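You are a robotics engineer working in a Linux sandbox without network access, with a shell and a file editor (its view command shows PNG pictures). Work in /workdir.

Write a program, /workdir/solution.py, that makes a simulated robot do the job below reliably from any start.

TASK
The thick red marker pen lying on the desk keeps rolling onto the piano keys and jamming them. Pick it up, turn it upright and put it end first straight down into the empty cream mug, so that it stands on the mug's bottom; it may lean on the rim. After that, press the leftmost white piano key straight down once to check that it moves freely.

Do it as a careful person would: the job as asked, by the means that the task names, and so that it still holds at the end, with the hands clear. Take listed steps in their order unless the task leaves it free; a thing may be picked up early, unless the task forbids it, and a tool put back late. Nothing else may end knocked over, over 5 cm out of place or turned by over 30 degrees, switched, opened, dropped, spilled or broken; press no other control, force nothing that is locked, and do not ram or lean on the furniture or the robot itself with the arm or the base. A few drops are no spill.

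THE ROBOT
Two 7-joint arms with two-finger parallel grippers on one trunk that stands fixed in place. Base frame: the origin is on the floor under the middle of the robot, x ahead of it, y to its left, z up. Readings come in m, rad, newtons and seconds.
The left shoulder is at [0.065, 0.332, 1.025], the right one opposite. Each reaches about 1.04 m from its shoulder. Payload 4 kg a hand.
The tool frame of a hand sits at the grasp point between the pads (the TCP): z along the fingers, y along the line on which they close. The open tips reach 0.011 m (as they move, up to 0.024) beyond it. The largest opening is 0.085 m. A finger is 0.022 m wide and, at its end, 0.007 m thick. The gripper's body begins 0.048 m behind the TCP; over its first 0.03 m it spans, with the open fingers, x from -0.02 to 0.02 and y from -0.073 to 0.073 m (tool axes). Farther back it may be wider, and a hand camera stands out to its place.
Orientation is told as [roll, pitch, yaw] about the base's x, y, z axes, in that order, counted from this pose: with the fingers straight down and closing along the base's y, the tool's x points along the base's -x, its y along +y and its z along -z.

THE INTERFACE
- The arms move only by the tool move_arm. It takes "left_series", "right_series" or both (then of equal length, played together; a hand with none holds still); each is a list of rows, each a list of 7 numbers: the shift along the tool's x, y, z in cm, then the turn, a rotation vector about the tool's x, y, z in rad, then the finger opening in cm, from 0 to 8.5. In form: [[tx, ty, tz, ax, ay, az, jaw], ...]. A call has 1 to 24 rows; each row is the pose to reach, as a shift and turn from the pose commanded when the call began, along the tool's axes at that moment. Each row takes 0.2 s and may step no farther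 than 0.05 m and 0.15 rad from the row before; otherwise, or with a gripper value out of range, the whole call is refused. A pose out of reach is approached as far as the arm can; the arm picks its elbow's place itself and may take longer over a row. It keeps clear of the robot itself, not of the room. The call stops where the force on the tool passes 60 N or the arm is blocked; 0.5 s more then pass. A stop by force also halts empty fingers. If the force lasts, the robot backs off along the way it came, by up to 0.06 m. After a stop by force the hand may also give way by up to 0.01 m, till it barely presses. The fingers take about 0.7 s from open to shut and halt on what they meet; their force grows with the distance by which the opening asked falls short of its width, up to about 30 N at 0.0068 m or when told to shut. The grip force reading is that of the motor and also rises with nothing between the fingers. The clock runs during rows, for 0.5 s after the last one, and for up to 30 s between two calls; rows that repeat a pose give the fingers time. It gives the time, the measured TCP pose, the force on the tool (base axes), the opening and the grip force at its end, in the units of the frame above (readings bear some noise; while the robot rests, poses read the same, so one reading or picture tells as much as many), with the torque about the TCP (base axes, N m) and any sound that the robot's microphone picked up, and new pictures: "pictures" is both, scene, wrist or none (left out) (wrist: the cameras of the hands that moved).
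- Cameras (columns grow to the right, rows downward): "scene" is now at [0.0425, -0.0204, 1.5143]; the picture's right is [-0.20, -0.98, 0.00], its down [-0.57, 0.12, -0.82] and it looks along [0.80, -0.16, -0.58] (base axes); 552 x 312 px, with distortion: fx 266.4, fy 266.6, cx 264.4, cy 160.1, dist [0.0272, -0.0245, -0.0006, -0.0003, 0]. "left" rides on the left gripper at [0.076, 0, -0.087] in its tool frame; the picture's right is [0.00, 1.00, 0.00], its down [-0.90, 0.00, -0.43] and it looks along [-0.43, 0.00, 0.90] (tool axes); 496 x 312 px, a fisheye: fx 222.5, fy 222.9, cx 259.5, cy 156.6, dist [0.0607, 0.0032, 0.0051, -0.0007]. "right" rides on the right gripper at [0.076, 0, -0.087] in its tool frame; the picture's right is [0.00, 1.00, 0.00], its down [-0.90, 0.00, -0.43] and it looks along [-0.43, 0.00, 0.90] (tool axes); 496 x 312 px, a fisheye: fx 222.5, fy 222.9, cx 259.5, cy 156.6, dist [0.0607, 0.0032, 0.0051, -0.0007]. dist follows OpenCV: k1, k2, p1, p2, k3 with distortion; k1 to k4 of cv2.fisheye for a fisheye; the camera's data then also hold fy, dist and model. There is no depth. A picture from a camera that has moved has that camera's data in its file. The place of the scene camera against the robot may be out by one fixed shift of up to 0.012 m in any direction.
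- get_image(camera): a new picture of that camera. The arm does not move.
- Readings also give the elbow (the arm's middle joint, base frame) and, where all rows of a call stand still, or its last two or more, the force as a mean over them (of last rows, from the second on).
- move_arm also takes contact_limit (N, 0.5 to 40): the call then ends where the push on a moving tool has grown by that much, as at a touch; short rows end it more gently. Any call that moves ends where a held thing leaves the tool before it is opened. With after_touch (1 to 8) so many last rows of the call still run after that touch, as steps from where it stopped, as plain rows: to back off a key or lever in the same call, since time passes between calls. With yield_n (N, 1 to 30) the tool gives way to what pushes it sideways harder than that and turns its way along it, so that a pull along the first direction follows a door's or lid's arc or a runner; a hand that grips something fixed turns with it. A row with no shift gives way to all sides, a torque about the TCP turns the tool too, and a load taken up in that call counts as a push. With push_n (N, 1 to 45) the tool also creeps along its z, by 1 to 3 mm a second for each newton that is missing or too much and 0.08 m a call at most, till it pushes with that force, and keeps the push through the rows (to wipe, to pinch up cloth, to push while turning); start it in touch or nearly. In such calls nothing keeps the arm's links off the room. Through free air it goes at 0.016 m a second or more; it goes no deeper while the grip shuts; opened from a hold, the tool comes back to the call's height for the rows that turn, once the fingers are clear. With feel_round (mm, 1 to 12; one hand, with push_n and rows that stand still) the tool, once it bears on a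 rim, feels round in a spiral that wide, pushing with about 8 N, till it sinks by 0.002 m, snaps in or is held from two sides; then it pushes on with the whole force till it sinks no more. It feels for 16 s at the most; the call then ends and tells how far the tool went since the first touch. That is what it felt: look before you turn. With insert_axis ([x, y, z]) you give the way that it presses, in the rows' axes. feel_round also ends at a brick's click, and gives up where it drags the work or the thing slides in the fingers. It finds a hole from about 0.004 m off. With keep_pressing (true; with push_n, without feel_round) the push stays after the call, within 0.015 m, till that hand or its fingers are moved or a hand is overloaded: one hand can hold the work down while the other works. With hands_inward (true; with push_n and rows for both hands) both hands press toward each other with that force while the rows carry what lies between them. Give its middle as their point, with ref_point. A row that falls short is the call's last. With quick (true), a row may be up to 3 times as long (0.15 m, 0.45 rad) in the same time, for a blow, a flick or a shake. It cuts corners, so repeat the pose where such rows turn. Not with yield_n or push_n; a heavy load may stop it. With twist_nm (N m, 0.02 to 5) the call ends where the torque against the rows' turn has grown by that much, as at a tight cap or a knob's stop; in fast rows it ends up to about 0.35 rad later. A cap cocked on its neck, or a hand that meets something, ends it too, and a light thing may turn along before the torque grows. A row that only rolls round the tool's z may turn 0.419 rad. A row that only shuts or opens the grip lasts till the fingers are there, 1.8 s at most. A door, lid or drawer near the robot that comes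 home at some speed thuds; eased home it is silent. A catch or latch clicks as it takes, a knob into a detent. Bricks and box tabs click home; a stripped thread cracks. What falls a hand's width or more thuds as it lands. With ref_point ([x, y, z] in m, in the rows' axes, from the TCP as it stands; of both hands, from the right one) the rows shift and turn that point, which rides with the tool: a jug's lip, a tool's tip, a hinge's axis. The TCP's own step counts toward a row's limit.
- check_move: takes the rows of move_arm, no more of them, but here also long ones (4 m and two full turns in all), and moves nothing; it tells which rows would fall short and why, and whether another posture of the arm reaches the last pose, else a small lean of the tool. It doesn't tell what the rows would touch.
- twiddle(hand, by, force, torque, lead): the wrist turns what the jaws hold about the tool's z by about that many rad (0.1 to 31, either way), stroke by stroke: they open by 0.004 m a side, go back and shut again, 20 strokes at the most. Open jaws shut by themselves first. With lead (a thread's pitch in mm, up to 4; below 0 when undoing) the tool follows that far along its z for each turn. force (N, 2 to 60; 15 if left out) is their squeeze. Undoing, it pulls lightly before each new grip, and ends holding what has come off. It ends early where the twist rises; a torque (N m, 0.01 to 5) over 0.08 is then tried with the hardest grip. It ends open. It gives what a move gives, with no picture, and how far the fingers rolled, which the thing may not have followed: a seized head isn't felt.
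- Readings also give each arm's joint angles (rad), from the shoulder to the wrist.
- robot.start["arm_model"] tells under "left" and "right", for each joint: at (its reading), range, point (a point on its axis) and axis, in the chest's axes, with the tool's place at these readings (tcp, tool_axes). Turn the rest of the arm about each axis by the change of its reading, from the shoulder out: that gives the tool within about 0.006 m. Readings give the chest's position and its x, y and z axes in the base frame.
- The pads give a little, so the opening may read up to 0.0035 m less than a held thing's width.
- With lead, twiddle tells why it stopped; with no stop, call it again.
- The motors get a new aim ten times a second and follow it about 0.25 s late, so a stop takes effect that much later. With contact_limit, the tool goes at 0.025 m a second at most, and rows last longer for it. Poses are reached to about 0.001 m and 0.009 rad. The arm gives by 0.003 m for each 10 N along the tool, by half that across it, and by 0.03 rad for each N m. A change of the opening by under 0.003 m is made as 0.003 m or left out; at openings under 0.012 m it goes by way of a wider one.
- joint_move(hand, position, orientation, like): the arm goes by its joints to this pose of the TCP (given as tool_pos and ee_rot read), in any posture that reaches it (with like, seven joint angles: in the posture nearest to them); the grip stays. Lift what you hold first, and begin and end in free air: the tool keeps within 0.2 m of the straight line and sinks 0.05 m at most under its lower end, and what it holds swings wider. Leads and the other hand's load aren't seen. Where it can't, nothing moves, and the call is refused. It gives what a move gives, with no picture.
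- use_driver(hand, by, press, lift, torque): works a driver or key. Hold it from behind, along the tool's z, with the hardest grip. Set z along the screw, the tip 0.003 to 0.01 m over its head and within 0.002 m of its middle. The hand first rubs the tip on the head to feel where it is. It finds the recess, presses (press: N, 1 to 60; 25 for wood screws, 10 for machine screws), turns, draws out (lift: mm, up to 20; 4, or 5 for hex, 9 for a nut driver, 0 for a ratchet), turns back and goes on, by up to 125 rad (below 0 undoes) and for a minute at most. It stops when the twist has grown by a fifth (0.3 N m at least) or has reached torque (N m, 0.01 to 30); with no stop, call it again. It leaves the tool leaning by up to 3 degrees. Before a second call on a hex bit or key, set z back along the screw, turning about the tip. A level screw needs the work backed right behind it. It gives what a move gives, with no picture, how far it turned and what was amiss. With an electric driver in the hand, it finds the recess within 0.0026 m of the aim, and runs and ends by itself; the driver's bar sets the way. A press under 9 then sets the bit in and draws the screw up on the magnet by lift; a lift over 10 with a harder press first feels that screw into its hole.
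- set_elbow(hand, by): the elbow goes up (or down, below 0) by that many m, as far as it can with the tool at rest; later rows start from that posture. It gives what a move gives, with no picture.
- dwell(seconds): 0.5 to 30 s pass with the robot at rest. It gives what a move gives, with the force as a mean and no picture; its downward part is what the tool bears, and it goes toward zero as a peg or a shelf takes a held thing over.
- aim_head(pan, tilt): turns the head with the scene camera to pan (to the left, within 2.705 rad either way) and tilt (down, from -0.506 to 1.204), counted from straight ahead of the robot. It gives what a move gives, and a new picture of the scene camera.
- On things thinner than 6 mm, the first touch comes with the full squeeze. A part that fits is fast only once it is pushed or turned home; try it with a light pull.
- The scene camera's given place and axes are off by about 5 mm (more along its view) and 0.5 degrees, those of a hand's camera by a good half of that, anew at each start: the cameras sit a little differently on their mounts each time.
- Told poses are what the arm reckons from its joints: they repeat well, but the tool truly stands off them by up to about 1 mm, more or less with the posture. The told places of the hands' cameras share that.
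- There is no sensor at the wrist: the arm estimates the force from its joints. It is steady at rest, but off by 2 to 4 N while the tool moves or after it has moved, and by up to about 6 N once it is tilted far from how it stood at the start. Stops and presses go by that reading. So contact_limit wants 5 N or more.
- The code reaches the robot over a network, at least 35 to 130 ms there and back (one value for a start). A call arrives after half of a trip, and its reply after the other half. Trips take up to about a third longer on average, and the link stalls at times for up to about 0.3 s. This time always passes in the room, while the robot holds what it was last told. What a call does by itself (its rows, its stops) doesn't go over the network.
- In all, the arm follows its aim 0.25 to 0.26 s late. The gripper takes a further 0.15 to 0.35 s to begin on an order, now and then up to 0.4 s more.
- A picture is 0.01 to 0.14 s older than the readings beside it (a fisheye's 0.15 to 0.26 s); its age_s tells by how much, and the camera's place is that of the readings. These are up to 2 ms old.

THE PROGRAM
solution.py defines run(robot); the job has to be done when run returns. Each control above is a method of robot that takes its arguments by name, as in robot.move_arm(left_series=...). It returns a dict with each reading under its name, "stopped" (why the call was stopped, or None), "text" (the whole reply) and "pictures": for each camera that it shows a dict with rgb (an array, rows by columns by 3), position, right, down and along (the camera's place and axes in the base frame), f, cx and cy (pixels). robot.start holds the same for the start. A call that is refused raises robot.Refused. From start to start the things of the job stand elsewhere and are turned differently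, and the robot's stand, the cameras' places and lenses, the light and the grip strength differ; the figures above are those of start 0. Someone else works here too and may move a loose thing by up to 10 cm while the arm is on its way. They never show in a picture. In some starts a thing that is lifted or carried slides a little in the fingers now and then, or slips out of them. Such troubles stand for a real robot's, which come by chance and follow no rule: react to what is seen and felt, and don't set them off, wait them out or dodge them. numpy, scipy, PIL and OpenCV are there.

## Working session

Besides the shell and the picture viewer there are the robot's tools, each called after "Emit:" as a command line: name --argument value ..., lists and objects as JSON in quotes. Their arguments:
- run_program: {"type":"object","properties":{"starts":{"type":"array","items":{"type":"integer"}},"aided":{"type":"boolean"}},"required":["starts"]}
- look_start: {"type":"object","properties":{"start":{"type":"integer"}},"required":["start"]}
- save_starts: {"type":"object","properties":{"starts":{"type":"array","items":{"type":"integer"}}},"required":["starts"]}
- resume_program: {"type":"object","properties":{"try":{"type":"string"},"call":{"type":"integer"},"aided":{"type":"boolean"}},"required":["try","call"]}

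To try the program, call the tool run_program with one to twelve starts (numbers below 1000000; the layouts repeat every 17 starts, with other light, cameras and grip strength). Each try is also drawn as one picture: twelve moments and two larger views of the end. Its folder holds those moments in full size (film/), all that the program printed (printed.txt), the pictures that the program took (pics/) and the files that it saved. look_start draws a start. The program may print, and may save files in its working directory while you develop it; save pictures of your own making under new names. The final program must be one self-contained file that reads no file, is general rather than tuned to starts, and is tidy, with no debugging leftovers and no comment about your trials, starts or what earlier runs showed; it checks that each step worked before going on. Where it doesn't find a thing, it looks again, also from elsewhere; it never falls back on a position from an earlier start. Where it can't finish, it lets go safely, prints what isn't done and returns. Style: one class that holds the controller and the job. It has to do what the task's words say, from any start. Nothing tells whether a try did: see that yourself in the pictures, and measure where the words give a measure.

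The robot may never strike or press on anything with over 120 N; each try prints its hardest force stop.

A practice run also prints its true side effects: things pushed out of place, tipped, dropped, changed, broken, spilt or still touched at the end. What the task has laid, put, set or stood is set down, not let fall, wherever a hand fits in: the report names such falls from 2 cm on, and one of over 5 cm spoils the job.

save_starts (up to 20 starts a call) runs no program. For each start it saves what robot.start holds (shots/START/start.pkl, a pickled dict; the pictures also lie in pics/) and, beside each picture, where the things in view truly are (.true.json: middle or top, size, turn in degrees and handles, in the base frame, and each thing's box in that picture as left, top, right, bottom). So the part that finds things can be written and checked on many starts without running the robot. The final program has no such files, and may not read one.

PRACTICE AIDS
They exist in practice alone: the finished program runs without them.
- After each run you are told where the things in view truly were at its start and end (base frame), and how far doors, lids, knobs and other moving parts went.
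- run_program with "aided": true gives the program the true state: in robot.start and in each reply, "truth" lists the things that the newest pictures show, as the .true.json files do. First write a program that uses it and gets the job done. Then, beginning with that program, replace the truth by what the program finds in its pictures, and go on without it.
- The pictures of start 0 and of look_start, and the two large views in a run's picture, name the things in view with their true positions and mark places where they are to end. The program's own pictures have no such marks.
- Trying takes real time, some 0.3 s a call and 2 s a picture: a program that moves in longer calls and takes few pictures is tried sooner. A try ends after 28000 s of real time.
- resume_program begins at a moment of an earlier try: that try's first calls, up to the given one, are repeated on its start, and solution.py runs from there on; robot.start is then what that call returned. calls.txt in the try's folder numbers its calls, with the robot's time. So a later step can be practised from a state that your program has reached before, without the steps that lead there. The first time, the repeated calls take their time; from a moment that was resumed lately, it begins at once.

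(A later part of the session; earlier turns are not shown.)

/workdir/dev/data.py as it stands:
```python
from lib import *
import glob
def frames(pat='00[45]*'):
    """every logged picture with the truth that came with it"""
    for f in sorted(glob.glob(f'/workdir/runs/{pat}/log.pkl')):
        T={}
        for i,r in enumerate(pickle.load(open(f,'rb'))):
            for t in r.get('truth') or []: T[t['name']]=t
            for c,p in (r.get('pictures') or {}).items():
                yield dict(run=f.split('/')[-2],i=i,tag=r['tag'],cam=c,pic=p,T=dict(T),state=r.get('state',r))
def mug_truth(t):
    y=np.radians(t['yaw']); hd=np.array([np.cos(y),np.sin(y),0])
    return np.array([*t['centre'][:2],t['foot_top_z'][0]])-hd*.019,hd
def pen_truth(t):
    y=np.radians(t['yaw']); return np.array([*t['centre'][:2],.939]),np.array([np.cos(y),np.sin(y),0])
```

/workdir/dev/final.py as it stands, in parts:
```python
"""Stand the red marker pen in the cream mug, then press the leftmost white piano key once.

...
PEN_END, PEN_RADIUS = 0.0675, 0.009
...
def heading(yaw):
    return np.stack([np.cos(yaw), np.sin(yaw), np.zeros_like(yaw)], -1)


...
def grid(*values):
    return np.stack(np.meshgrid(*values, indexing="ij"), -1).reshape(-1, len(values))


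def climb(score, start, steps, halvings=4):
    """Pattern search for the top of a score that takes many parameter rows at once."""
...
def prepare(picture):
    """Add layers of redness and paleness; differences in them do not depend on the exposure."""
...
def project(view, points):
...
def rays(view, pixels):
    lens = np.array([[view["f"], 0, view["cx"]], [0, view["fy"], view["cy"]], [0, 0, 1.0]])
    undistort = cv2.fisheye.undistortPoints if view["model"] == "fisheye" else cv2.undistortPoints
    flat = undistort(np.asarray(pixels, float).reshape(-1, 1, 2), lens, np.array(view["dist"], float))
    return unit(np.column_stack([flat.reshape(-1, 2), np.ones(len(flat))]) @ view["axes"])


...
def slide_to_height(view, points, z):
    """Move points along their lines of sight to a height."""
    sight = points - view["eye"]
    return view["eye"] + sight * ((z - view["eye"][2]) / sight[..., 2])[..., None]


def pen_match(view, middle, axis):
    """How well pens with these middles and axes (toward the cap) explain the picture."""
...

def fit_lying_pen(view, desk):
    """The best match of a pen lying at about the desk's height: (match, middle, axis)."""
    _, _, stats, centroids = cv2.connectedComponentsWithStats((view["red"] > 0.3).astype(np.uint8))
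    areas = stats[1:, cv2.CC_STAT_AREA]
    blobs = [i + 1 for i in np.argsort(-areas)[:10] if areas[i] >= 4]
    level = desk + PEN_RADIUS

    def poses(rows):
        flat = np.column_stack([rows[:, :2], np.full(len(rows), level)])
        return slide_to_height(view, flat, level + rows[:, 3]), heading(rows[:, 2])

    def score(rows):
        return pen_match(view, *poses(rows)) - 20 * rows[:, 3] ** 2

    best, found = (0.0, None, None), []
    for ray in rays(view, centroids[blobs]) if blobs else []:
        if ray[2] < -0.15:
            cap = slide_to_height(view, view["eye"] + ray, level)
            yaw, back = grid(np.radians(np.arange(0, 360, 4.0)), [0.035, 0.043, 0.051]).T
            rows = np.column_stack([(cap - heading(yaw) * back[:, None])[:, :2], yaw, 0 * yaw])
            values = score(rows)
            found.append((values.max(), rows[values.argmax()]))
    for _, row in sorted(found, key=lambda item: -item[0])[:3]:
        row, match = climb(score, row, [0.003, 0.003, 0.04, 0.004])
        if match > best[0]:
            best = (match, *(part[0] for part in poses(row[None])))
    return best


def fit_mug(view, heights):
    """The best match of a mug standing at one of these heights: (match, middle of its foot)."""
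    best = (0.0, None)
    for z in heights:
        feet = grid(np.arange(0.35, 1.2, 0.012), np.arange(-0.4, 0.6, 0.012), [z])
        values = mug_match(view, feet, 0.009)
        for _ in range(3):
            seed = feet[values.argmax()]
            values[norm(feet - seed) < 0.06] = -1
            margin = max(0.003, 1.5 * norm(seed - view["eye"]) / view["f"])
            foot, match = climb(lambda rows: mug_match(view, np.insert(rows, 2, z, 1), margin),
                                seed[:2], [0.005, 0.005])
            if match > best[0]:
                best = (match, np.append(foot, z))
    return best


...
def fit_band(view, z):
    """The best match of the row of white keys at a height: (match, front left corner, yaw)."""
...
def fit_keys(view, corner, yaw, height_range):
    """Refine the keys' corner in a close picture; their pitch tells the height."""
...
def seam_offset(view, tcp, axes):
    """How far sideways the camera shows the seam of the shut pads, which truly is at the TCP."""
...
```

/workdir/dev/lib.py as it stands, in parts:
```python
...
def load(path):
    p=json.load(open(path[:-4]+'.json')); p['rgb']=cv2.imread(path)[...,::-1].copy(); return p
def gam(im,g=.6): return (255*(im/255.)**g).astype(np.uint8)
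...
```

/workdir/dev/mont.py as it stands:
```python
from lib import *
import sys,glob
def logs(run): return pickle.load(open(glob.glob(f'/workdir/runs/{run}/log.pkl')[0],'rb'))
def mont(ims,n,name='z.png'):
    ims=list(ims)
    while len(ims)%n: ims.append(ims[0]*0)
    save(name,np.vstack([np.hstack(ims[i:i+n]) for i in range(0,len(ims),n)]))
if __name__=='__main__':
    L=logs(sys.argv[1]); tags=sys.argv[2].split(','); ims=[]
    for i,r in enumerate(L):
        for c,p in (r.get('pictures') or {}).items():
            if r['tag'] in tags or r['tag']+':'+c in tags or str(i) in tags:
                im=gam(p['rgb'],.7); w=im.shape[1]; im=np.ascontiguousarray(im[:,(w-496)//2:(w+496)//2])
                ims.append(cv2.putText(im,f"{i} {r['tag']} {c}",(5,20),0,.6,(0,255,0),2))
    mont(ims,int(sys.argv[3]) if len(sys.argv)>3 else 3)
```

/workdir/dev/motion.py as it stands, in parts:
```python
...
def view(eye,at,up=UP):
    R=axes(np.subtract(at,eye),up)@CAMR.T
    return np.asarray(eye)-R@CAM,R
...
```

```bash
cd /workdir/dev; python mont.py 005_start2 survey,pre,near,at,closed,lift,lift2,carried:left 3; python -c "
import pickle
L=pickle.load(open('/workdir/runs/005_start2/log.pkl','rb'))
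print(L[0].keys()); print(L[5]['text']); print([ (k,v) for k,v in L[5]['pictures']['right'].items() if k!='rgb'] if L[5].get('pictures') else None)
print(L[0]['arm_model']['left'])
"; cat ../runs/005_start1/out.txt | cut -c1-220 | head -70
```

```text
dict_keys(['stopped', 'text', 'time', 'left_tool_pos', 'left_ee_rot', 'left_wrist_force', 'left_moment', 'left_grip_width', 'left_grasp_force', 'left_joint angles', 'left_elbow', 'right_tool_pos', 'right_ee_rot', 'right_wrist_force', 'right_moment', 'right_grip_width', 'right_grasp_force', 'right_joint angles', 'right_elbow', 'chest position', 'chest axes', 'head pan, tilt', 'truth', 'pictures', 'arm_model', 'tag'])
taken
[('position', array([ 0.4214, -0.3293,  1.3525])), ('right', array([ 8.362e-01, -5.484e-01,  3.000e-04])), ('down', array([-0.3033, -0.463 , -0.8328])), ('along', array([ 0.4568,  0.6964, -0.5535])), ('f', 222.5), ('cx', 259.5), ('cy', 156.6), ('fy', 222.9), ('dist', array([ 0.0607,  0.0032,  0.0051, -0.0007])), ('model', 'fisheye'), ('age_s', 0.162)]
{'at': [1.04423, -0.10297, 0.53128, 1.39801, 0.05341, 1.83207, 2.63911], 'range': [[-3.05433, 3.05433], [-2.19911, 2.19911], [-3.05433, 3.05433], [0.03491, 2.53073], [-3.05433, 3.05433], [-2.04204, 2.04204], [-3.05433, 3.05433]], 'point': [[0.06, 0.33, -0.1284], [0.0646, 0.3327, 0.0], [0.0593, 0.3546, 0.2093], [0.0453, 0.3677, 0.4189], [0.2187, 0.2654, 0.473], [0.3084, 0.2161, 0.5004], [0.3083, 0.2159, 0.333]], 'axis': [[0.0, 0.0, -1.0], [0.8645, 0.5026, 0.0], [-0.0517, 0.0888, 0.9947], [0.4921, 0.869, -0.0521], [0.8472, -0.4643, 0.2583], [0.4807, 0.8769, -0.0004], [-0.0003, -0.0004, -1.0]], 'slides': [False, False, False, False, False, False, False], 'tcp': [0.3082, 0.2158, 0.1909], 'tool_axes': [[-1.0, -0.001, 0.0003], [-0.001, 1.0, -0.0004], [-0.0003, -0.0004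, -1.0]]}
   want [-0.46 -0.44  0.03  2.32 -1.35  0.62  1.59]
1 ready t=4.9 p=[0.45, 0.3401, 1.1996] F=[2.4, 0.8, 1.6] w=0.0852 g=0.0 q=[-0.464, -0.44, 0.03, 2.318, -1.353, 0.621, 1.585] stop=None []
   want [-0.7   0.05 -0.    1.98 -1.39  1.61  2.04]
2 readyR t=9.8 p=[0.4618, -0.2673, 1.2627] F=[-1.5, 5.0, -1.5] w=0.0852 g=0.1 q=[-0.475, 0.044, 0.229, 1.981, -1.393, 1.62, 2.035] stop=None []
3 survey t=10.9 p=[0.4501, 0.3398, 1.1999] F=[3.1, 0.9, 1.7] w=0.0852 g=0.1 q=[-0.464, -0.44, 0.028, 2.318, -1.351, 0.621, 1.583] stop=None []
     pen [0.648, 0.085, 0.939] 142.0 0 [0.93, 0.948] mug [0.858, 0.137, 0.977]
plan cost 0.27 a 20 b 0 u [ 0.79 -0.62 -0.  ] clear 0.151 reach 0.559 q [ 0.32  0.53  0.01  1.5  -0.17  0.79 -2.69] qh [ 0.29  0.39  0.01  1.44 -0.15  0.99 -2.7 ]
   want [ 0.29  0.39  0.01  1.44 -0.15  0.99 -2.7 ]
6 pre t=24.6 p=[0.5883, 0.1315, 1.043] F=[1.5, -0.3, 2.3] w=0.0852 g=0.2 q=[0.332, 0.387, 0.066, 1.443, -0.188, 0.991, -2.672] stop=None []
     pen [0.648, 0.085, 0.939] 142.0 0 [0.93, 0.948] mug [0.858, 0.137, 0.977]
9 near t=26.1 p=[0.6055, 0.1182, 0.9859] F=[2.0, -0.7, 0.7] w=0.0504 g=0.1 q=[0.326, 0.48, 0.033, 1.485, -0.182, 0.855, -2.683] stop=None []
     pen [0.648, 0.085, 0.939] 142.0 0 [0.93, 0.948] mug [0.858, 0.137, 0.977]
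11 low t=27.3 p=[0.6131, 0.1129, 0.9646] F=[0.7, 1.2, 1.7] w=0.0403 g=0.0 q=[0.332, 0.52, 0.033, 1.492, -0.188, 0.81, -2.677] stop=None []
12 touch t=30.6 p=[0.6122, 0.1131, 0.9548] F=[0.8, 0.7, 2.3] w=0.0403 g=0.3 q=[0.333, 0.529, 0.035, 1.511, -0.194, 0.784, -2.672] stop=stopped in row 14 (left hand): the force on the tool changed by as much as was asked;
   touch at [-0.0007  0.0007 -0.0034]
13 back t=31.4 p=[0.6131, 0.1123, 0.9578] F=[0.1, -0.7, -0.7] w=0.0403 g=0.1 q=[0.335, 0.527, 0.037, 1.503, -0.194, 0.792, -2.674] stop=None []
     pen [0.648, 0.085, 0.939] 142.0 0 [0.93, 0.948] mug [0.858, 0.137, 0.977]
15 close t=33.0 p=[0.6129, 0.1123, 0.9577] F=[0.1, -0.8, -0.5] w=0.0199 g=39.7 q=[0.335, 0.527, 0.035, 1.503, -0.194, 0.792, -2.674] stop=None []
     pen [0.648, 0.085, 0.939] 142.0 0 [0.93, 0.948] mug [0.858, 0.137, 0.977]
17 lift t=34.6 p=[0.6134, 0.1123, 0.9988] F=[1.2, 0.7, -2.1] w=0.0199 g=39.8 q=[0.344, 0.489, 0.052, 1.428, -0.185, 0.906, -2.693] stop=None []
     pen [0.648, 0.085, 0.98] 142.0 0 [0.971, 0.989] mug [0.858, 0.137, 0.977]
19 lift2 t=36.2 p=[0.6123, 0.1119, 1.0883] F=[0.7, 0.2, -0.5] w=0.0199 g=39.7 q=[0.356, 0.442, 0.075, 1.211, -0.171, 1.169, -2.723] stop=None []
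     pen [0.647, 0.084, 1.069] 142.0 0 [1.06, 1.078] mug [0.858, 0.137, 0.977]
22 watch t=38.5 p=[0.6446, -0.1381, 1.2123] F=[-2.2, 2.0, -1.1] w=0.0852 g=0.1 q=[-0.136, 0.351, 0.012, 1.773, -1.705, 1.105, 2.117] stop=None []
   arc z [1.088 1.086 1.088 1.094 1.103 1.115 1.13  1.148 1.167]
   want [ 0.23  0.29 -0.01  1.8   0.09 -0.17 -0.08]
23 carry t=41.3 p=[0.6463, 0.1282, 1.1122] F=[1.8, 0.1, 1.9] w=0.0 g=29.0 q=[0.291, 0.332, -0.042, 1.417, 0.002, 0.796, -2.011] stop=stopped in row 12 (left hand): the held thing left the tool; the commanded pose is now 
     pen [0.692, 0.092, 0.939] 111.0 18 [0.927, 0.95] mug [0.858, 0.137, 0.977]
27 up t=42.6 p=[0.6458, 0.1275, 1.1694] F=[2.8, -2.0, -0.5] w=0.0852 g=0.0 q=[0.298, 0.319, -0.035, 1.25, -0.005, 0.977, -2.011] stop=None []
   want [-0.46 -0.44  0.03  2.32 -1.35  0.62  1.59]
28 ready t=53.7 p=[0.4501, 0.3398, 1.1997] F=[3.7, -0.1, 3.0] w=0.0852 g=0.0 q=[-0.468, -0.438, 0.031, 2.32, -1.358, 0.628, 1.6] stop=None []
     pen [0.692, 0.092, 0.939] 111.0 18 [0.927, 0.95] mug [0.858, 0.137, 0.977]
plan cost 0.75 a 15 b 0 u [ 0.36 -0.93 -0.  ] clear 0.066 reach 0.659 q [ 0.21  0.77  0.    1.02 -0.24  1.22 -2.07] qh [ 0.17  0.71  0.    0.86 -0.23  1.44 -2.09]
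   want [ 0.17  0.71  0.    0.86 -0.23  1.44 -2.09]
32 pre t=66.1 p=[0.6686, 0.1529, 1.0445] F=[0.5, 0.4, 0.2] w=0.0852 g=0.0 q=[0.187, 0.71, 0.035, 0.862, -0.25, 1.44, -2.084] stop=None []
     pen [0.692, 0.092, 0.939] 111.0 18 [0.927, 0.95] mug [0.858, 0.137, 0.977]
35 near t=67.4 p=[0.6733, 0.1397, 0.9869] F=[0.4, -0.3, 3.7] w=0.0504 g=0.0 q=[0.208, 0.744, 0.033, 0.983, -0.255, 1.285, -2.066] stop=None []
     pen [0.692, 0.092, 0.939] 111.0 18 [0.927, 0.95] mug [0.858, 0.137, 0.977]
37 low t=68.6 p=[0.6773, 0.1306, 0.964] F=[2.3, 0.0, -0.1] w=0.0403 g=0.0 q=[0.222, 0.771, 0.035, 1.004, -0.258, 1.236, -2.066] stop=None []
38 touch t=71.9 p=[0.6766, 0.1321, 0.9544] F=[1.8, 1.2, 2.9] w=0.0403 g=0.4 q=[0.22, 0.775, 0.035, 1.028, -0.262, 1.208, -2.058] stop=stopped in row 13 (left hand): the force on the tool changed by as much as was asked; 
   touch at [-0.0001  0.0004 -0.0035]
39 back t=72.6 p=[0.6766, 0.131, 0.9576] F=[1.8, -0.1, 1.3] w=0.0403 g=0.1 q=[0.222, 0.771, 0.035, 1.023, -0.262, 1.215, -2.061] stop=None []
     pen [0.692, 0.092, 0.939] 111.0 18 [0.927, 0.95] mug [0.858, 0.137, 0.977]
41 close t=74.2 p=[0.6766, 0.1311, 0.9575] F=[1.8, 0.0, 1.2] w=0.0199 g=39.8 q=[0.222, 0.771, 0.035, 1.023, -0.262, 1.215, -2.061] stop=None []
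     pen [0.692, 0.092, 0.939] 112.0 17 [0.927, 0.95] mug [0.858, 0.137, 0.977]
43 lift t=75.8 p=[0.6767, 0.132, 0.9987] F=[0.5, -0.5, -1.0] w=0.0199 g=40.2 q=[0.22, 0.761, 0.042, 0.911, -0.258, 1.342, -2.08] stop=None []
     pen [0.692, 0.093, 0.98] 111.0 17 [0.968, 0.991] mug [0.858, 0.137, 0.977]
45 lift2 t=77.2 p=[0.6768, 0.1323, 1.0766] F=[1.1, 0.3, 1.1] w=0.0 g=28.8 q=[0.222, 0.752, 0.056, 0.679, -0.26, 1.566, -2.143] stop=stopped in row 5 (left hand): the held thing left the tool; the commanded pose is now th
     pen [0.669, 0.106, 0.94] 112.0 90 [0.929, 0.951] mug [0.858, 0.137, 0.977]
48 up t=78.9 p=[0.6768, 0.1328, 1.1529] F=[1.5, -0.1, 1.7] w=0.0852 g=0.1 q=[0.206, 0.932, 0.052, 0.042, -0.291, 2.004, -2.264] stop=None ['left hand out of reach, approached as far as the arm can: row 4 (row 4: joint 4 
   want [-0.46 -0.44  0.03  2.32 -1.35  0.62  1.59]
49 ready t=90.8 p=[0.45, 0.34, 1.1996] F=[2.7, -0.3, 0.9] w=0.0852 g=0.2 q=[-0.459, -0.438, 0.035, 2.313, -1.339, 0.627, 1.581] stop=None []
     pen [0.669, 0.106, 0.94] 112.0 90 [0.929, 0.951] mug [0.858, 0.137, 0.977]
plan cost 0.73 a 10 b 0 u [ 0.37 -0.93 -0.  ] clear 0.089 reach 0.651 q [ 0.23  0.74  0.    1.06 -0.15  1.24 -2.14] qh [ 0.21  0.69  0.    0.88 -0.15  1.48 -2.16]
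   want [ 0.21  0.69  0.    0.88 -0.15  1.48 -2.16]
53 pre t=103.5 p=[0.6479, 0.158, 1.0469] F=[1.2, 0.7, 1.9] w=0.0852 g=0.1 q=[0.216, 0.682, 0.017, 0.888, -0.157, 1.471, -2.147] stop=None []
     pen [0.669, 0.106, 0.94] 112.0 90 [0.929, 0.951] mug [0.858, 0.137, 0.977]
56 near t=104.8 p=[0.6515, 0.1487, 0.9881] F=[0.9, -0.1, 2.0] w=0.0499 g=0.1 q=[0.232, 0.714, 0.021, 1.014, -0.164, 1.316, -2.145] stop=None []
     pen [0.669, 0.106, 0.94] 112.0 90 [0.929, 0.951] mug [0.858, 0.137, 0.977]
58 low t=106.0 p=[0.654, 0.144, 0.9646] F=[1.5, -0.9, 2.8] w=0.0401 g=0.0 q=[0.239, 0.738, 0.019, 1.045, -0.166, 1.264, -2.133] stop=None []
59 touch t=109.7 p=[0.654, 0.1442, 0.954] F=[-0.1, -1.1, 1.7] w=0.0401 g=0.1 q=[0.241, 0.745, 0.023, 1.068, -0.168, 1.236, -2.129] stop=stopped in row 16 (left hand): the force on the tool changed by as much as was asked
   touch at [ 0.0003  0.0004 -0.0044]
60 back t=110.6 p=[0.6536, 0.1436, 0.9585] F=[-0.4, -0.8, -0.4] w=0.0401 g=0.0 q=[0.244, 0.735, 0.026, 1.072, -0.168, 1.234, -2.138] stop=None []
     pen [0.669, 0.106, 0.94] 112.0 90 [0.929, 0.951] mug [0.858, 0.137, 0.977]
62 close t=112.0 p=[0.6536, 0.1436, 0.9583] F=[-0.3, -0.9, -0.1] w=0.0175 g=39.6 q=[0.244, 0.735, 0.024, 1.072, -0.168, 1.234, -2.138] stop=None []
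     pen [0.669, 0.106, 0.94] 112.0 91 [0.929, 0.951] mug [0.858, 0.137, 0.977]
64 lift t=113.4 p=[0.6531, 0.1439, 0.9913] F=[0.6, -1.9, 1.1] w=0.0 g=31.2 q=[0.246, 0.716, 0.031, 1.002, -0.168, 1.321, -2.15] stop=stopped in row 5 (left hand): the held thing left the tool; the commanded pose is now t
     pen [0.659, 0.103, 0.939] 112.0 143 [0.925, 0.953] mug [0.858, 0.137, 0.977]
66 lift2 t=115.0 p=[0.6536, 0.1441, 1.0881] F=[0.9, -0.3, 0.7] w=0.0 g=31.5 q=[0.248, 0.723, 0.047, 0.681, -0.173, 1.635, -2.194] stop=None []
     pen [0.659, 0.103, 0.939] 112.0 144 [0.925, 0.953] mug [0.858, 0.137, 0.977]
```

View /workdir/pics/z.png

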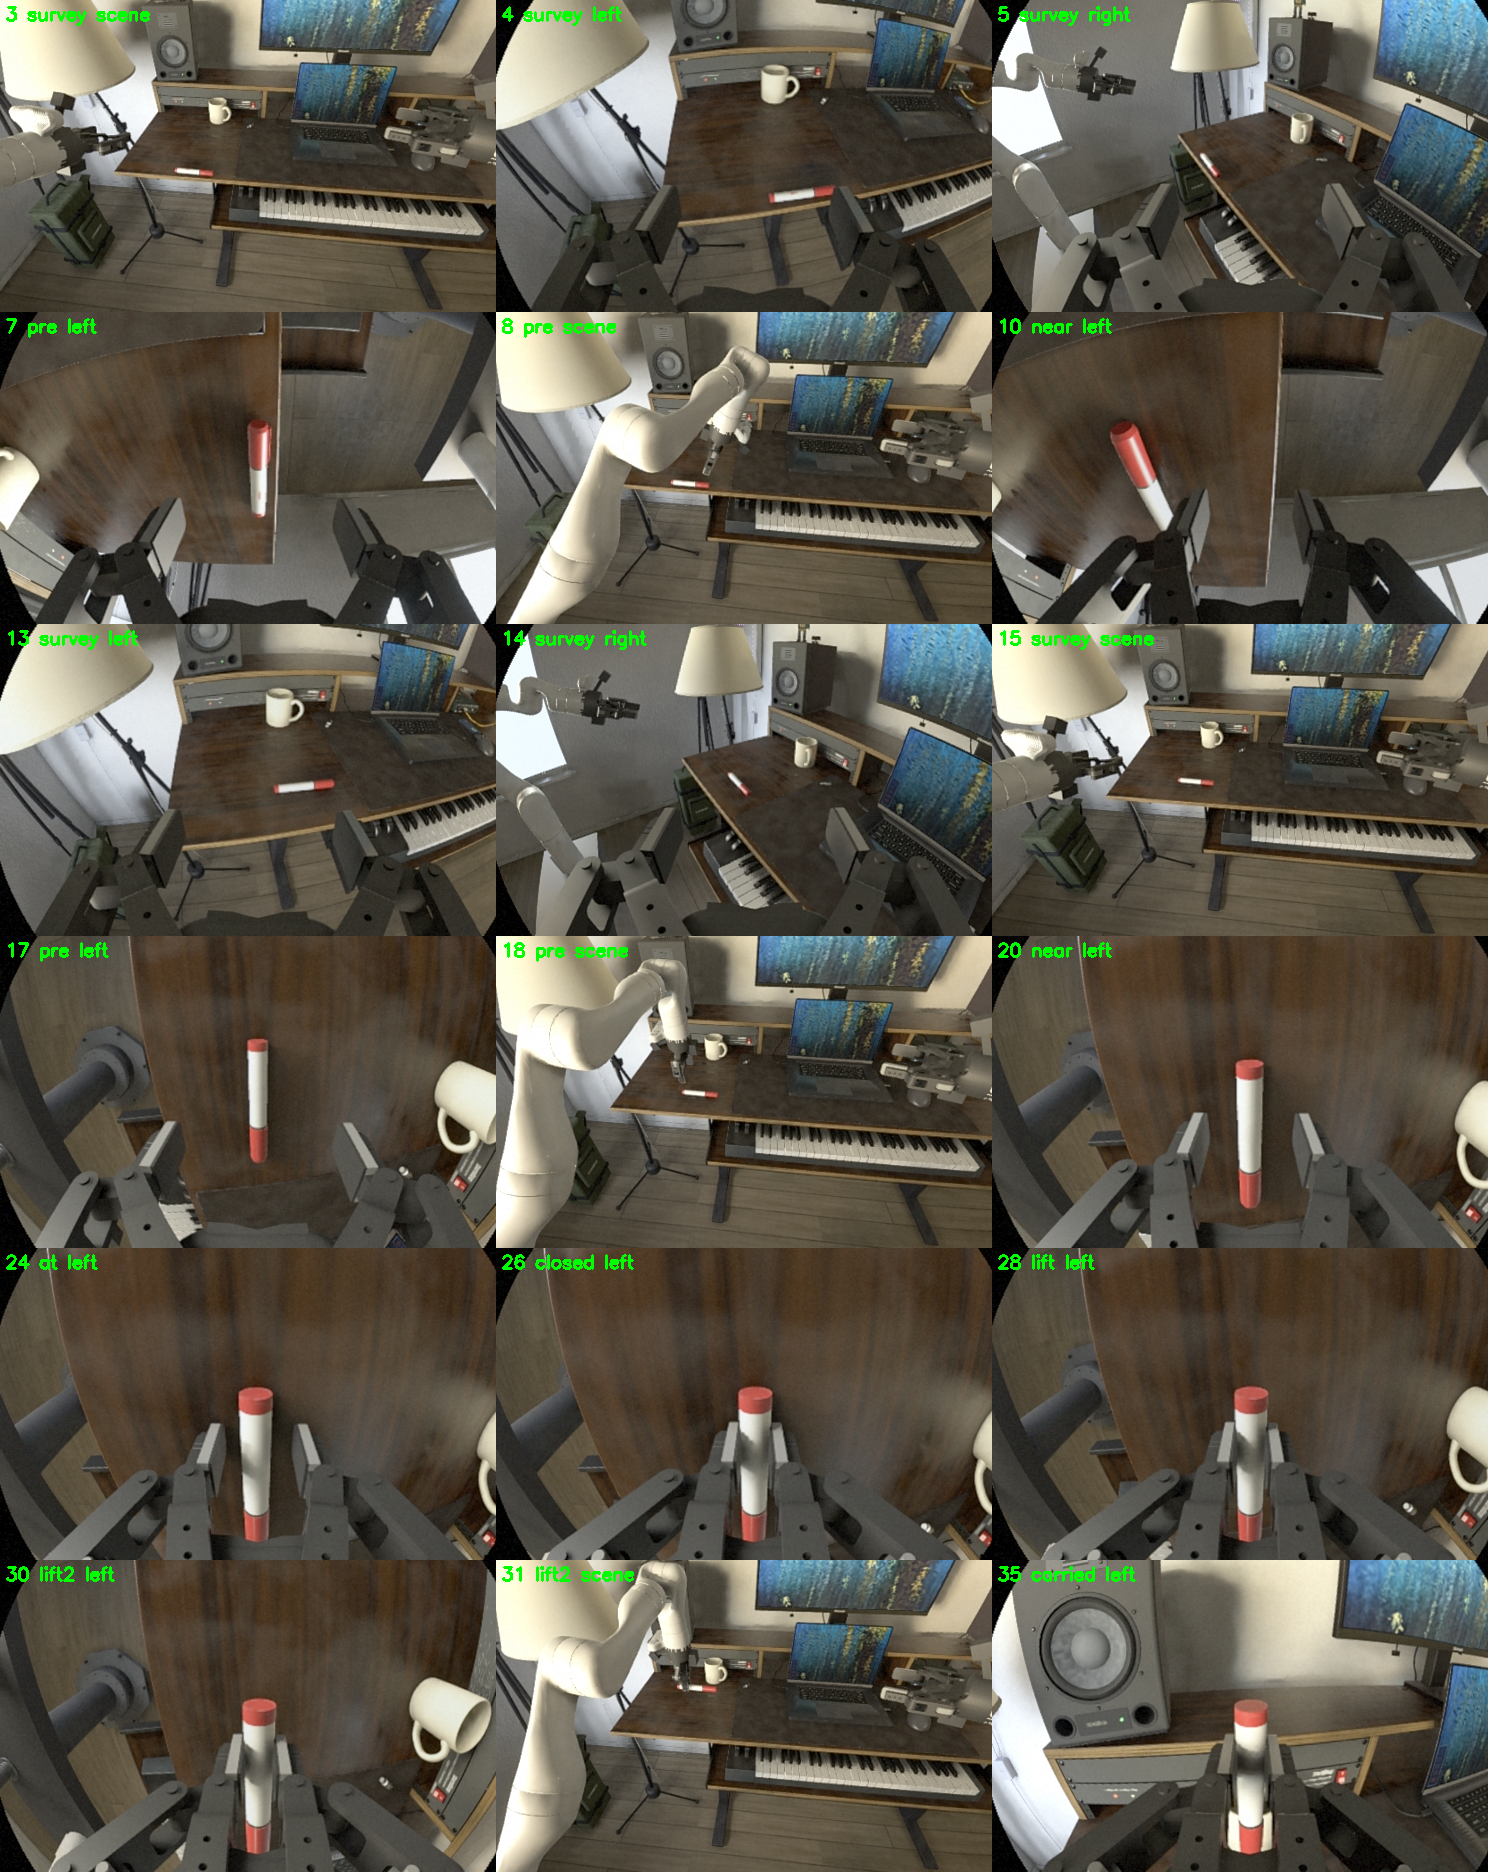

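```bash
cd /workdir/dev; python - <<'E'
import re
s=open('final.py').read()
a=s.index('def fit_lying_pen'); b=s.index('def fit_mug')
s=s[:a]+'''def fit_lying_pen(view, desk):
    """The best match of a pen lying on a desk of this height: (match, middle, axis)."""
    _, _, stats, centroids = cv2.connectedComponentsWithStats((view["red"] > 0.3).astype(np.uint8))
    areas = stats[1:, cv2.CC_STAT_AREA]
    blobs = [i + 1 for i in np.argsort(-areas)[:10] if areas[i] >= 4]
    level = desk + PEN_RADIUS

    def score(rows):
        return pen_match(view, np.insert(rows[:, :2], 2, level, 1), heading(rows[:, 2]))

    seeds = []
    for ray in rays(view, centroids[blobs]) if blobs else []:
        if ray[2] < -0.15:
            red = slide_to_height(view, view["eye"] + ray, level)
            yaw, back = grid(np.radians(np.arange(0, 360, 4.0)), [-0.064, 0.03, 0.037, 0.044, 0.051]).T
            rows = np.column_stack([(red - heading(yaw) * back[:, None])[:, :2], yaw])
            values = score(rows)
            seeds.append((values.max(), rows[values.argmax()]))
    seeds.sort(key=lambda seed: -seed[0])
    fits = [climb(score, row, [0.003, 0.003, 0.04]) for _, row in seeds[:3]]
    row, match = max(fits, key=lambda fit: fit[1], default=(np.zeros(3), 0.0))
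    return match, np.append(row[:2], level), heading(row[2])


'''+s[b:]
open('final.py','w').write(s)
E
python t_vis.py pen '00[45]*' -v
```

```text
('start', 'scene') 9 good 9 match 0.69..0.79 med 0.71 mean [3.  4.4 0.  0.8] max [13.1 12.   0.   4.1] | wrong: max match 0.00
('start', 'right') 9 good 2 match 0.32..0.33 med 0.32 mean [ 0.2 -4.4  0.  -5.1] max [ 0.6 10.1  0.   7.9] | wrong: max match 0.40
       005_start13:0 0.4 [-335.8  412.6    0.   -49.3    0. ]
       005_start2:0 0.32 [ -0.2 -10.1   0.   -7.9   0. ]
       005_start4:0 0.33 [ 0.6  1.4  0.  -2.4  0. ]
('start', 'left') 9 good 9 match 0.59..0.76 med 0.72 mean [-1.4  0.1  0.  -0.7] max [ 4.9 10.4  0.   2.7] | wrong: max match 0.00
('survey', 'scene') 18 good 18 match 0.65..0.78 med 0.73 mean [2.6 2.5 0.  0.6] max [12.5 11.   0.   4.4] | wrong: max match 0.00
('survey', 'left') 18 good 17 match 0.59..0.78 med 0.70 mean [ 2.8  1.2  0.  -0.3] max [9.2 7.3 0.  3.6] | wrong: max match 0.51
       005_start13:4 0.51 [150.5 525.6   0.   64.6   0. ]
('survey', 'right') 18 good 17 match 0.37..0.76 med 0.60 mean [0.6 0.3 0.  1.1] max [12.1 10.9  0.   3.7] | wrong: max match 0.41
       005_start1:51 0.46 [ 0.1 -2.8  0.   2.9  0. ]
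       005_start1:72 0.37 [ 1.1 -4.1  0.   2.7  0. ]
       005_start15:5 0.41 [ 279.3 -132.2    0.    37.6    0. ]
('pre', 'left') 18 good 18 match 0.57..0.73 med 0.68 mean [ 0.1  2.   0.  -0.4] max [7.3 5.1 0.  1.7] | wrong: max match 0.00
('pre', 'scene') 18 good 18 match 0.64..0.77 med 0.73 mean [ 2.5  3.1  0.  -0.1] max [12.9 14.   0.   5.2] | wrong: max match 0.00
('near', 'left') 18 good 18 match 0.53..0.76 med 0.65 mean [ 0.4  0.3  0.  -0.5] max [11.2 19.3  0.   3.1] | wrong: max match 0.00
('at', 'left') 14 good 13 match 0.57..0.72 med 0.66 mean [ 0.5  1.7  0.  -0.4] max [12.8  4.4  0.   1.9] | wrong: max match 0.52
       005_start15:14 0.52 [-47.    2.4   0.  179.6   0. ]
```

```bash
cd /workdir/dev; cat > t_key.py <<'E'
from data import *
import final as F, time, sys, collections
np.set_printoptions(precision=1,suppress=True,linewidth=200)
pat=sys.argv[1] if len(sys.argv)>1 else '00[45]*'
S=collections.defaultdict(list); prev={}
for f in frames(pat):
    if 'bottom c piano key' not in f['T']: continue
    if f['tag'] not in('survey','key','keylow','start'): continue
    v=F.prepare(f['pic']); T=f['T']; id=f"{f['run']}:{f['i']}"
    k=np.array(T['bottom c piano key']['handles'][0]); c=k+[-.024,.01175,0]
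    h=round(v['eye'][2]-.88,2) if f['tag'][:3]=='key' else 0
    m,p,y=F.fit_band(v,.88)
    S[(f['tag'],f['cam'],h,'band')].append((id,m,[*(1e3*(p-c)),np.degrees(y)]))
    if f['tag'][:3]=='key':
        m,p,y=F.fit_keys(v,c+[.002,.002,0],0,.012)
        S[(f['tag'],f['cam'],h,'keys')].append((id,m,[*(1e3*(p-c)),np.degrees(y)]))
        st=f['state']; P=np.array(st['right_tool_pos']); R=F.Rotation.from_euler('xyz',st['right_ee_rot']).as_matrix()@F.FINGERS_DOWN
        if f['tag']=='keylow': print(id,'seam %.1f'%(1e3*F.seam_offset(v,P,R)),'keys',1e3*(p-c),'m %.2f'%m)
for k,L in S.items():
    m=np.array([a[1] for a in L]); e=np.array([a[2] for a in L]); ok=np.abs(e[:,:3]).max(1)<25
    if ok.any(): print(k,len(L),'good',ok.sum(),'match %.2f..%.2f med %.2f'%(m[ok].min(),m[ok].max(),np.median(m[ok])),'mean',e[ok].mean(0)[:4],'max',np.abs(e[ok]).max(0)[:4],'| wrong: max match %.2f'%(m[~ok].max() if (~ok).any() else 0))
    else: print(k,len(L),'none good; max match %.2f'%m.max())
E
time python t_key.py; python mont.py 005_start2 key,keylow,pressed 2
```

```text
004_start0:52 seam 1.3 keys [ 2.9  1.5 -0.1] m 0.77
005_start1:120 seam 2.3 keys [ 1.5  1.4 -4.1] m 0.84
005_start13:62 seam 0.4 keys [-2.4  1.  -0.2] m 0.74
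005_start15:73 seam -0.2 keys [ 4.6 -0.9 -3.2] m 0.78
005_start2:62 seam -1.4 keys [ 3.1 -1.5 -4.6] m 0.77
005_start3:52 seam -0.2 keys [-0.6 -0.2  4.1] m 0.76
005_start4:62 seam 1.2 keys [-0.5  1.1  6.6] m 0.77
005_start5:73 seam -0.5 keys [10.7 -0.2 -5.6] m 0.73
005_start6:62 seam -0.2 keys [ 4.  -0.9 -1.2] m 0.75
('start', 'scene', 0, 'band') 9 good 9 match 0.92..0.94 med 0.94 mean [ 2.4  1.8  0.  -2.7] max [ 8.8 12.5  0.   3.6] | wrong: max match 0.00
('start', 'right', 0, 'band') 9 good 9 match 0.94..0.96 med 0.95 mean [-0.9  1.4  0.  -2.6] max [12.7  4.5  0.   3.7] | wrong: max match 0.00
('start', 'left', 0, 'band') 9 good 9 match 0.70..0.95 med 0.94 mean [-3.3  7.   0.  -2. ] max [21.4 23.3  0.   3.9] | wrong: max match 0.00
('survey', 'scene', 0, 'band') 18 good 18 match 0.91..0.95 med 0.94 mean [ 0.6  1.4  0.  -2.1] max [ 8.2 13.3  0.   3.4] | wrong: max match 0.00
('survey', 'left', 0, 'band') 18 good 18 match 0.90..0.95 med 0.94 mean [ 5.1 -0.4  0.  -1.1] max [13.6  8.5  0.   3.7] | wrong: max match 0.00
('survey', 'right', 0, 'band') 18 good 5 match 0.47..0.64 med 0.60 mean [ 9.6  5.9  0.  -3.4] max [14.2  7.8  0.   8.6] | wrong: max match 0.71
('key', 'right', np.float64(0.29), 'band') 9 good 9 match 0.95..0.96 med 0.96 mean [ 2.9  1.   0.  -1.9] max [9.1 3.5 0.  3.2] | wrong: max match 0.00
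('key', 'right', np.float64(0.29), 'keys') 9 good 9 match 0.74..0.88 med 0.81 mean [ 1.3  0.7  0.2 -0.3] max [4.9 3.3 8.8 0.6] | wrong: max match 0.00
('key', 'right', np.float64(0.2), 'band') 9 good 9 match 0.95..0.96 med 0.95 mean [ 3.4 -0.2  0.  -1.2] max [8.4 3.5 0.  2. ] | wrong: max match 0.00
('key', 'right', np.float64(0.2), 'keys') 9 good 9 match 0.87..0.94 med 0.91 mean [ 1.5  0.7 -0.3 -0.2] max [7.  3.6 7.2 0.4] | wrong: max match 0.00
('keylow', 'right', np.float64(0.13), 'band') 9 good 9 match 0.90..0.94 med 0.93 mean [-8.5 -2.4  0.  -0.1] max [13.2  5.5  0.   4.2] | wrong: max match 0.00
('keylow', 'right', np.float64(0.13), 'keys') 9 good 9 match 0.73..0.84 med 0.77 mean [ 2.6  0.1 -0.9 -0.5] max [10.7  1.5  6.6  2. ] | wrong: max match 0.00
real	0m58.470s
user	0m53.933s
sys	0m4.394s
```

View /workdir/pics/z.png

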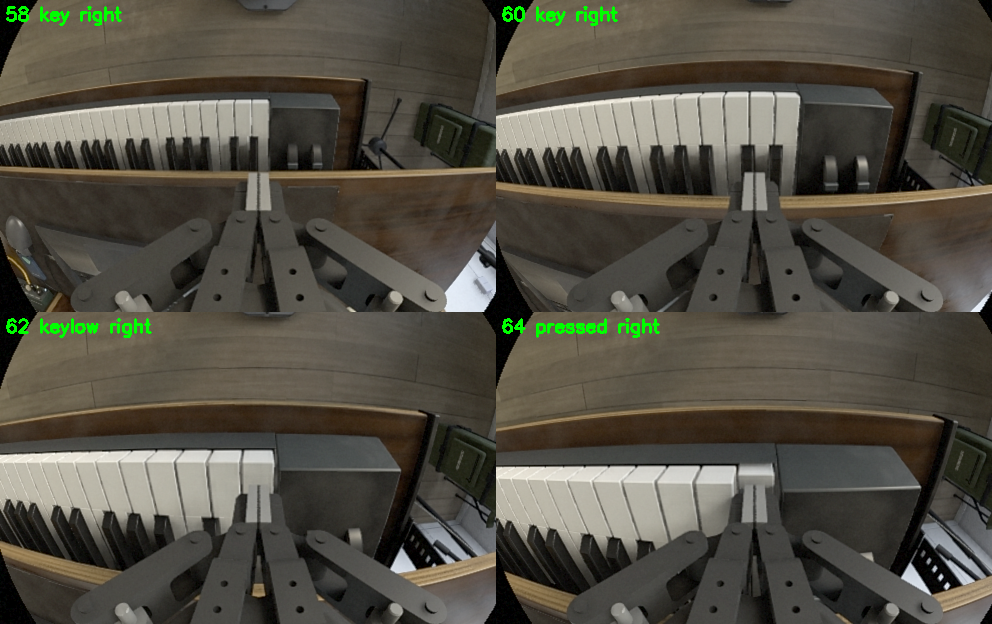

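```bash
cd /workdir/dev; cat > t_ov.py <<'E'
from data import *
from mont import mont
import final as F
np.set_printoptions(precision=1,suppress=True,linewidth=200)
ims=[]
for f in frames('00[45]*'):
    if f['cam']!='left' or f['tag'] not in('near','at'): continue
    v=F.prepare(f['pic']); c,u=pen_truth(f['T']['marker pen']); m,p,a=F.fit_lying_pen(v,.93); n=np.cross([0,0,1],u)
    e=np.array([1e3*(p-c)@u,1e3*(p-c)@n,np.degrees(np.arctan2(a@n,a@u))])
    print(f['run'],f['i'],f['tag'],'%.2f'%m,e,'cap near' if (v['eye']-c)@u>0 else 'tail near','truth match %.2f'%F.pen_match(v,c[None],u[None])[0])
    if np.abs(e).max()>5:
        im=gam(f['pic']['rgb'],.7).copy()
        for (cc,uu,col) in((c,u,(0,255,0)),(p,a,(0,128,255))):
            for s in(-F.PEN_END,F.BARREL_FROM,F.BARREL_TO,F.PEN_END):
                nn=np.cross([0,0,1],uu); P=np.array([cc+uu*s+F.PEN_RADIUS*(nn*np.cos(t)+F.UP*np.sin(t)) for t in np.linspace(0,np.pi,9)])
                cv2.polylines(im,[(np.array(F.project(v,P)).T*16).astype(np.int32)],False,col,1,cv2.LINE_AA,4)
        ims.append(cv2.putText(im,f"{f['run']} {f['i']} {f['tag']}",(5,20),0,.6,(0,255,0),2))
mont(ims[:9],3)
E
python t_ov.py
```

```text
004_start0 10 near 0.64 [-3.6  3.9  0. ] tail near truth match 0.11
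004_start0 14 at 0.58 [-4.   3.3 -0.7] tail near truth match 0.12
005_start1 10 near 0.56 [2.8 4.3 0. ] cap near truth match 0.06
005_start1 14 at 0.60 [ 5.9  3.1 -1.3] cap near truth match 0.11
005_start1 36 near 0.64 [ 4.4  4.5 -1.3] cap near truth match 0.03
005_start1 40 at 0.66 [ 4.   4.4 -1.1] cap near truth match 0.05
005_start1 57 near 0.71 [2.7 4.2 0.3] cap near truth match -0.04
005_start1 61 at 0.71 [2.7 3.  0.3] cap near truth match 0.07
005_start1 78 near 0.66 [2.8 2.5 0.9] cap near truth match 0.32
005_start1 82 at 0.67 [5.4 2.6 0.6] cap near truth match 0.24
005_start13 10 near 0.60 [  1.  -19.3  -3.1] cap near truth match -0.12
005_start13 20 near 0.70 [-1.4  2.   1.7] tail near truth match 0.56
005_start13 24 at 0.70 [-1.3  1.6  0.7] tail near truth match 0.54
005_start15 10 near 0.62 [-2.6  1.3 -2. ] tail near truth match 0.40
005_start15 14 at 0.52 [-47.    2.4 179.6] tail near truth match 0.29
005_start15 31 near 0.71 [ 3.2 -1.   0.3] cap near truth match 0.58
005_start15 35 at 0.71 [ 4.  -1.8  0.6] cap near truth match 0.31
005_start2 10 near 0.53 [ 7.3 -6.2  0.9] cap near truth match -0.12
005_start2 20 near 0.76 [-5.8 -3.   0.4] tail near truth match 0.11
005_start2 24 at 0.65 [-5.6 -3.7  0.7] tail near truth match 0.00
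005_start3 10 near 0.59 [-5.4  2.7 -1.1] tail near truth match 0.14
005_start3 14 at 0.57 [-5.5  1.8 -1.9] tail near truth match 0.23
005_start4 10 near 0.71 [11.2 -1.8 -1. ] tail near truth match 0.31
005_start4 20 near 0.65 [-5.5  3.4 -1.3] tail near truth match 0.12
005_start4 24 at 0.59 [-7.3  3.8 -0.1] tail near truth match 0.08
005_start5 10 near 0.69 [ 4.6  1.4 -1.3] cap near truth match 0.34
005_start5 14 at 0.72 [11.   0.9 -1. ] cap near truth match 0.28
005_start5 31 near 0.73 [ 7.5  0.5 -1. ] cap near truth match 0.44
005_start5 35 at 0.70 [10.2  0.7 -1. ] cap near truth match 0.33
005_start6 10 near 0.58 [-8.9  3.2 -1.6] tail near truth match 0.05
005_start6 20 near 0.66 [-6.8  2.7  0.1] tail near truth match 0.08
005_start6 24 at 0.60 [-12.8   2.2  -0.4] tail near truth match 0.15
```

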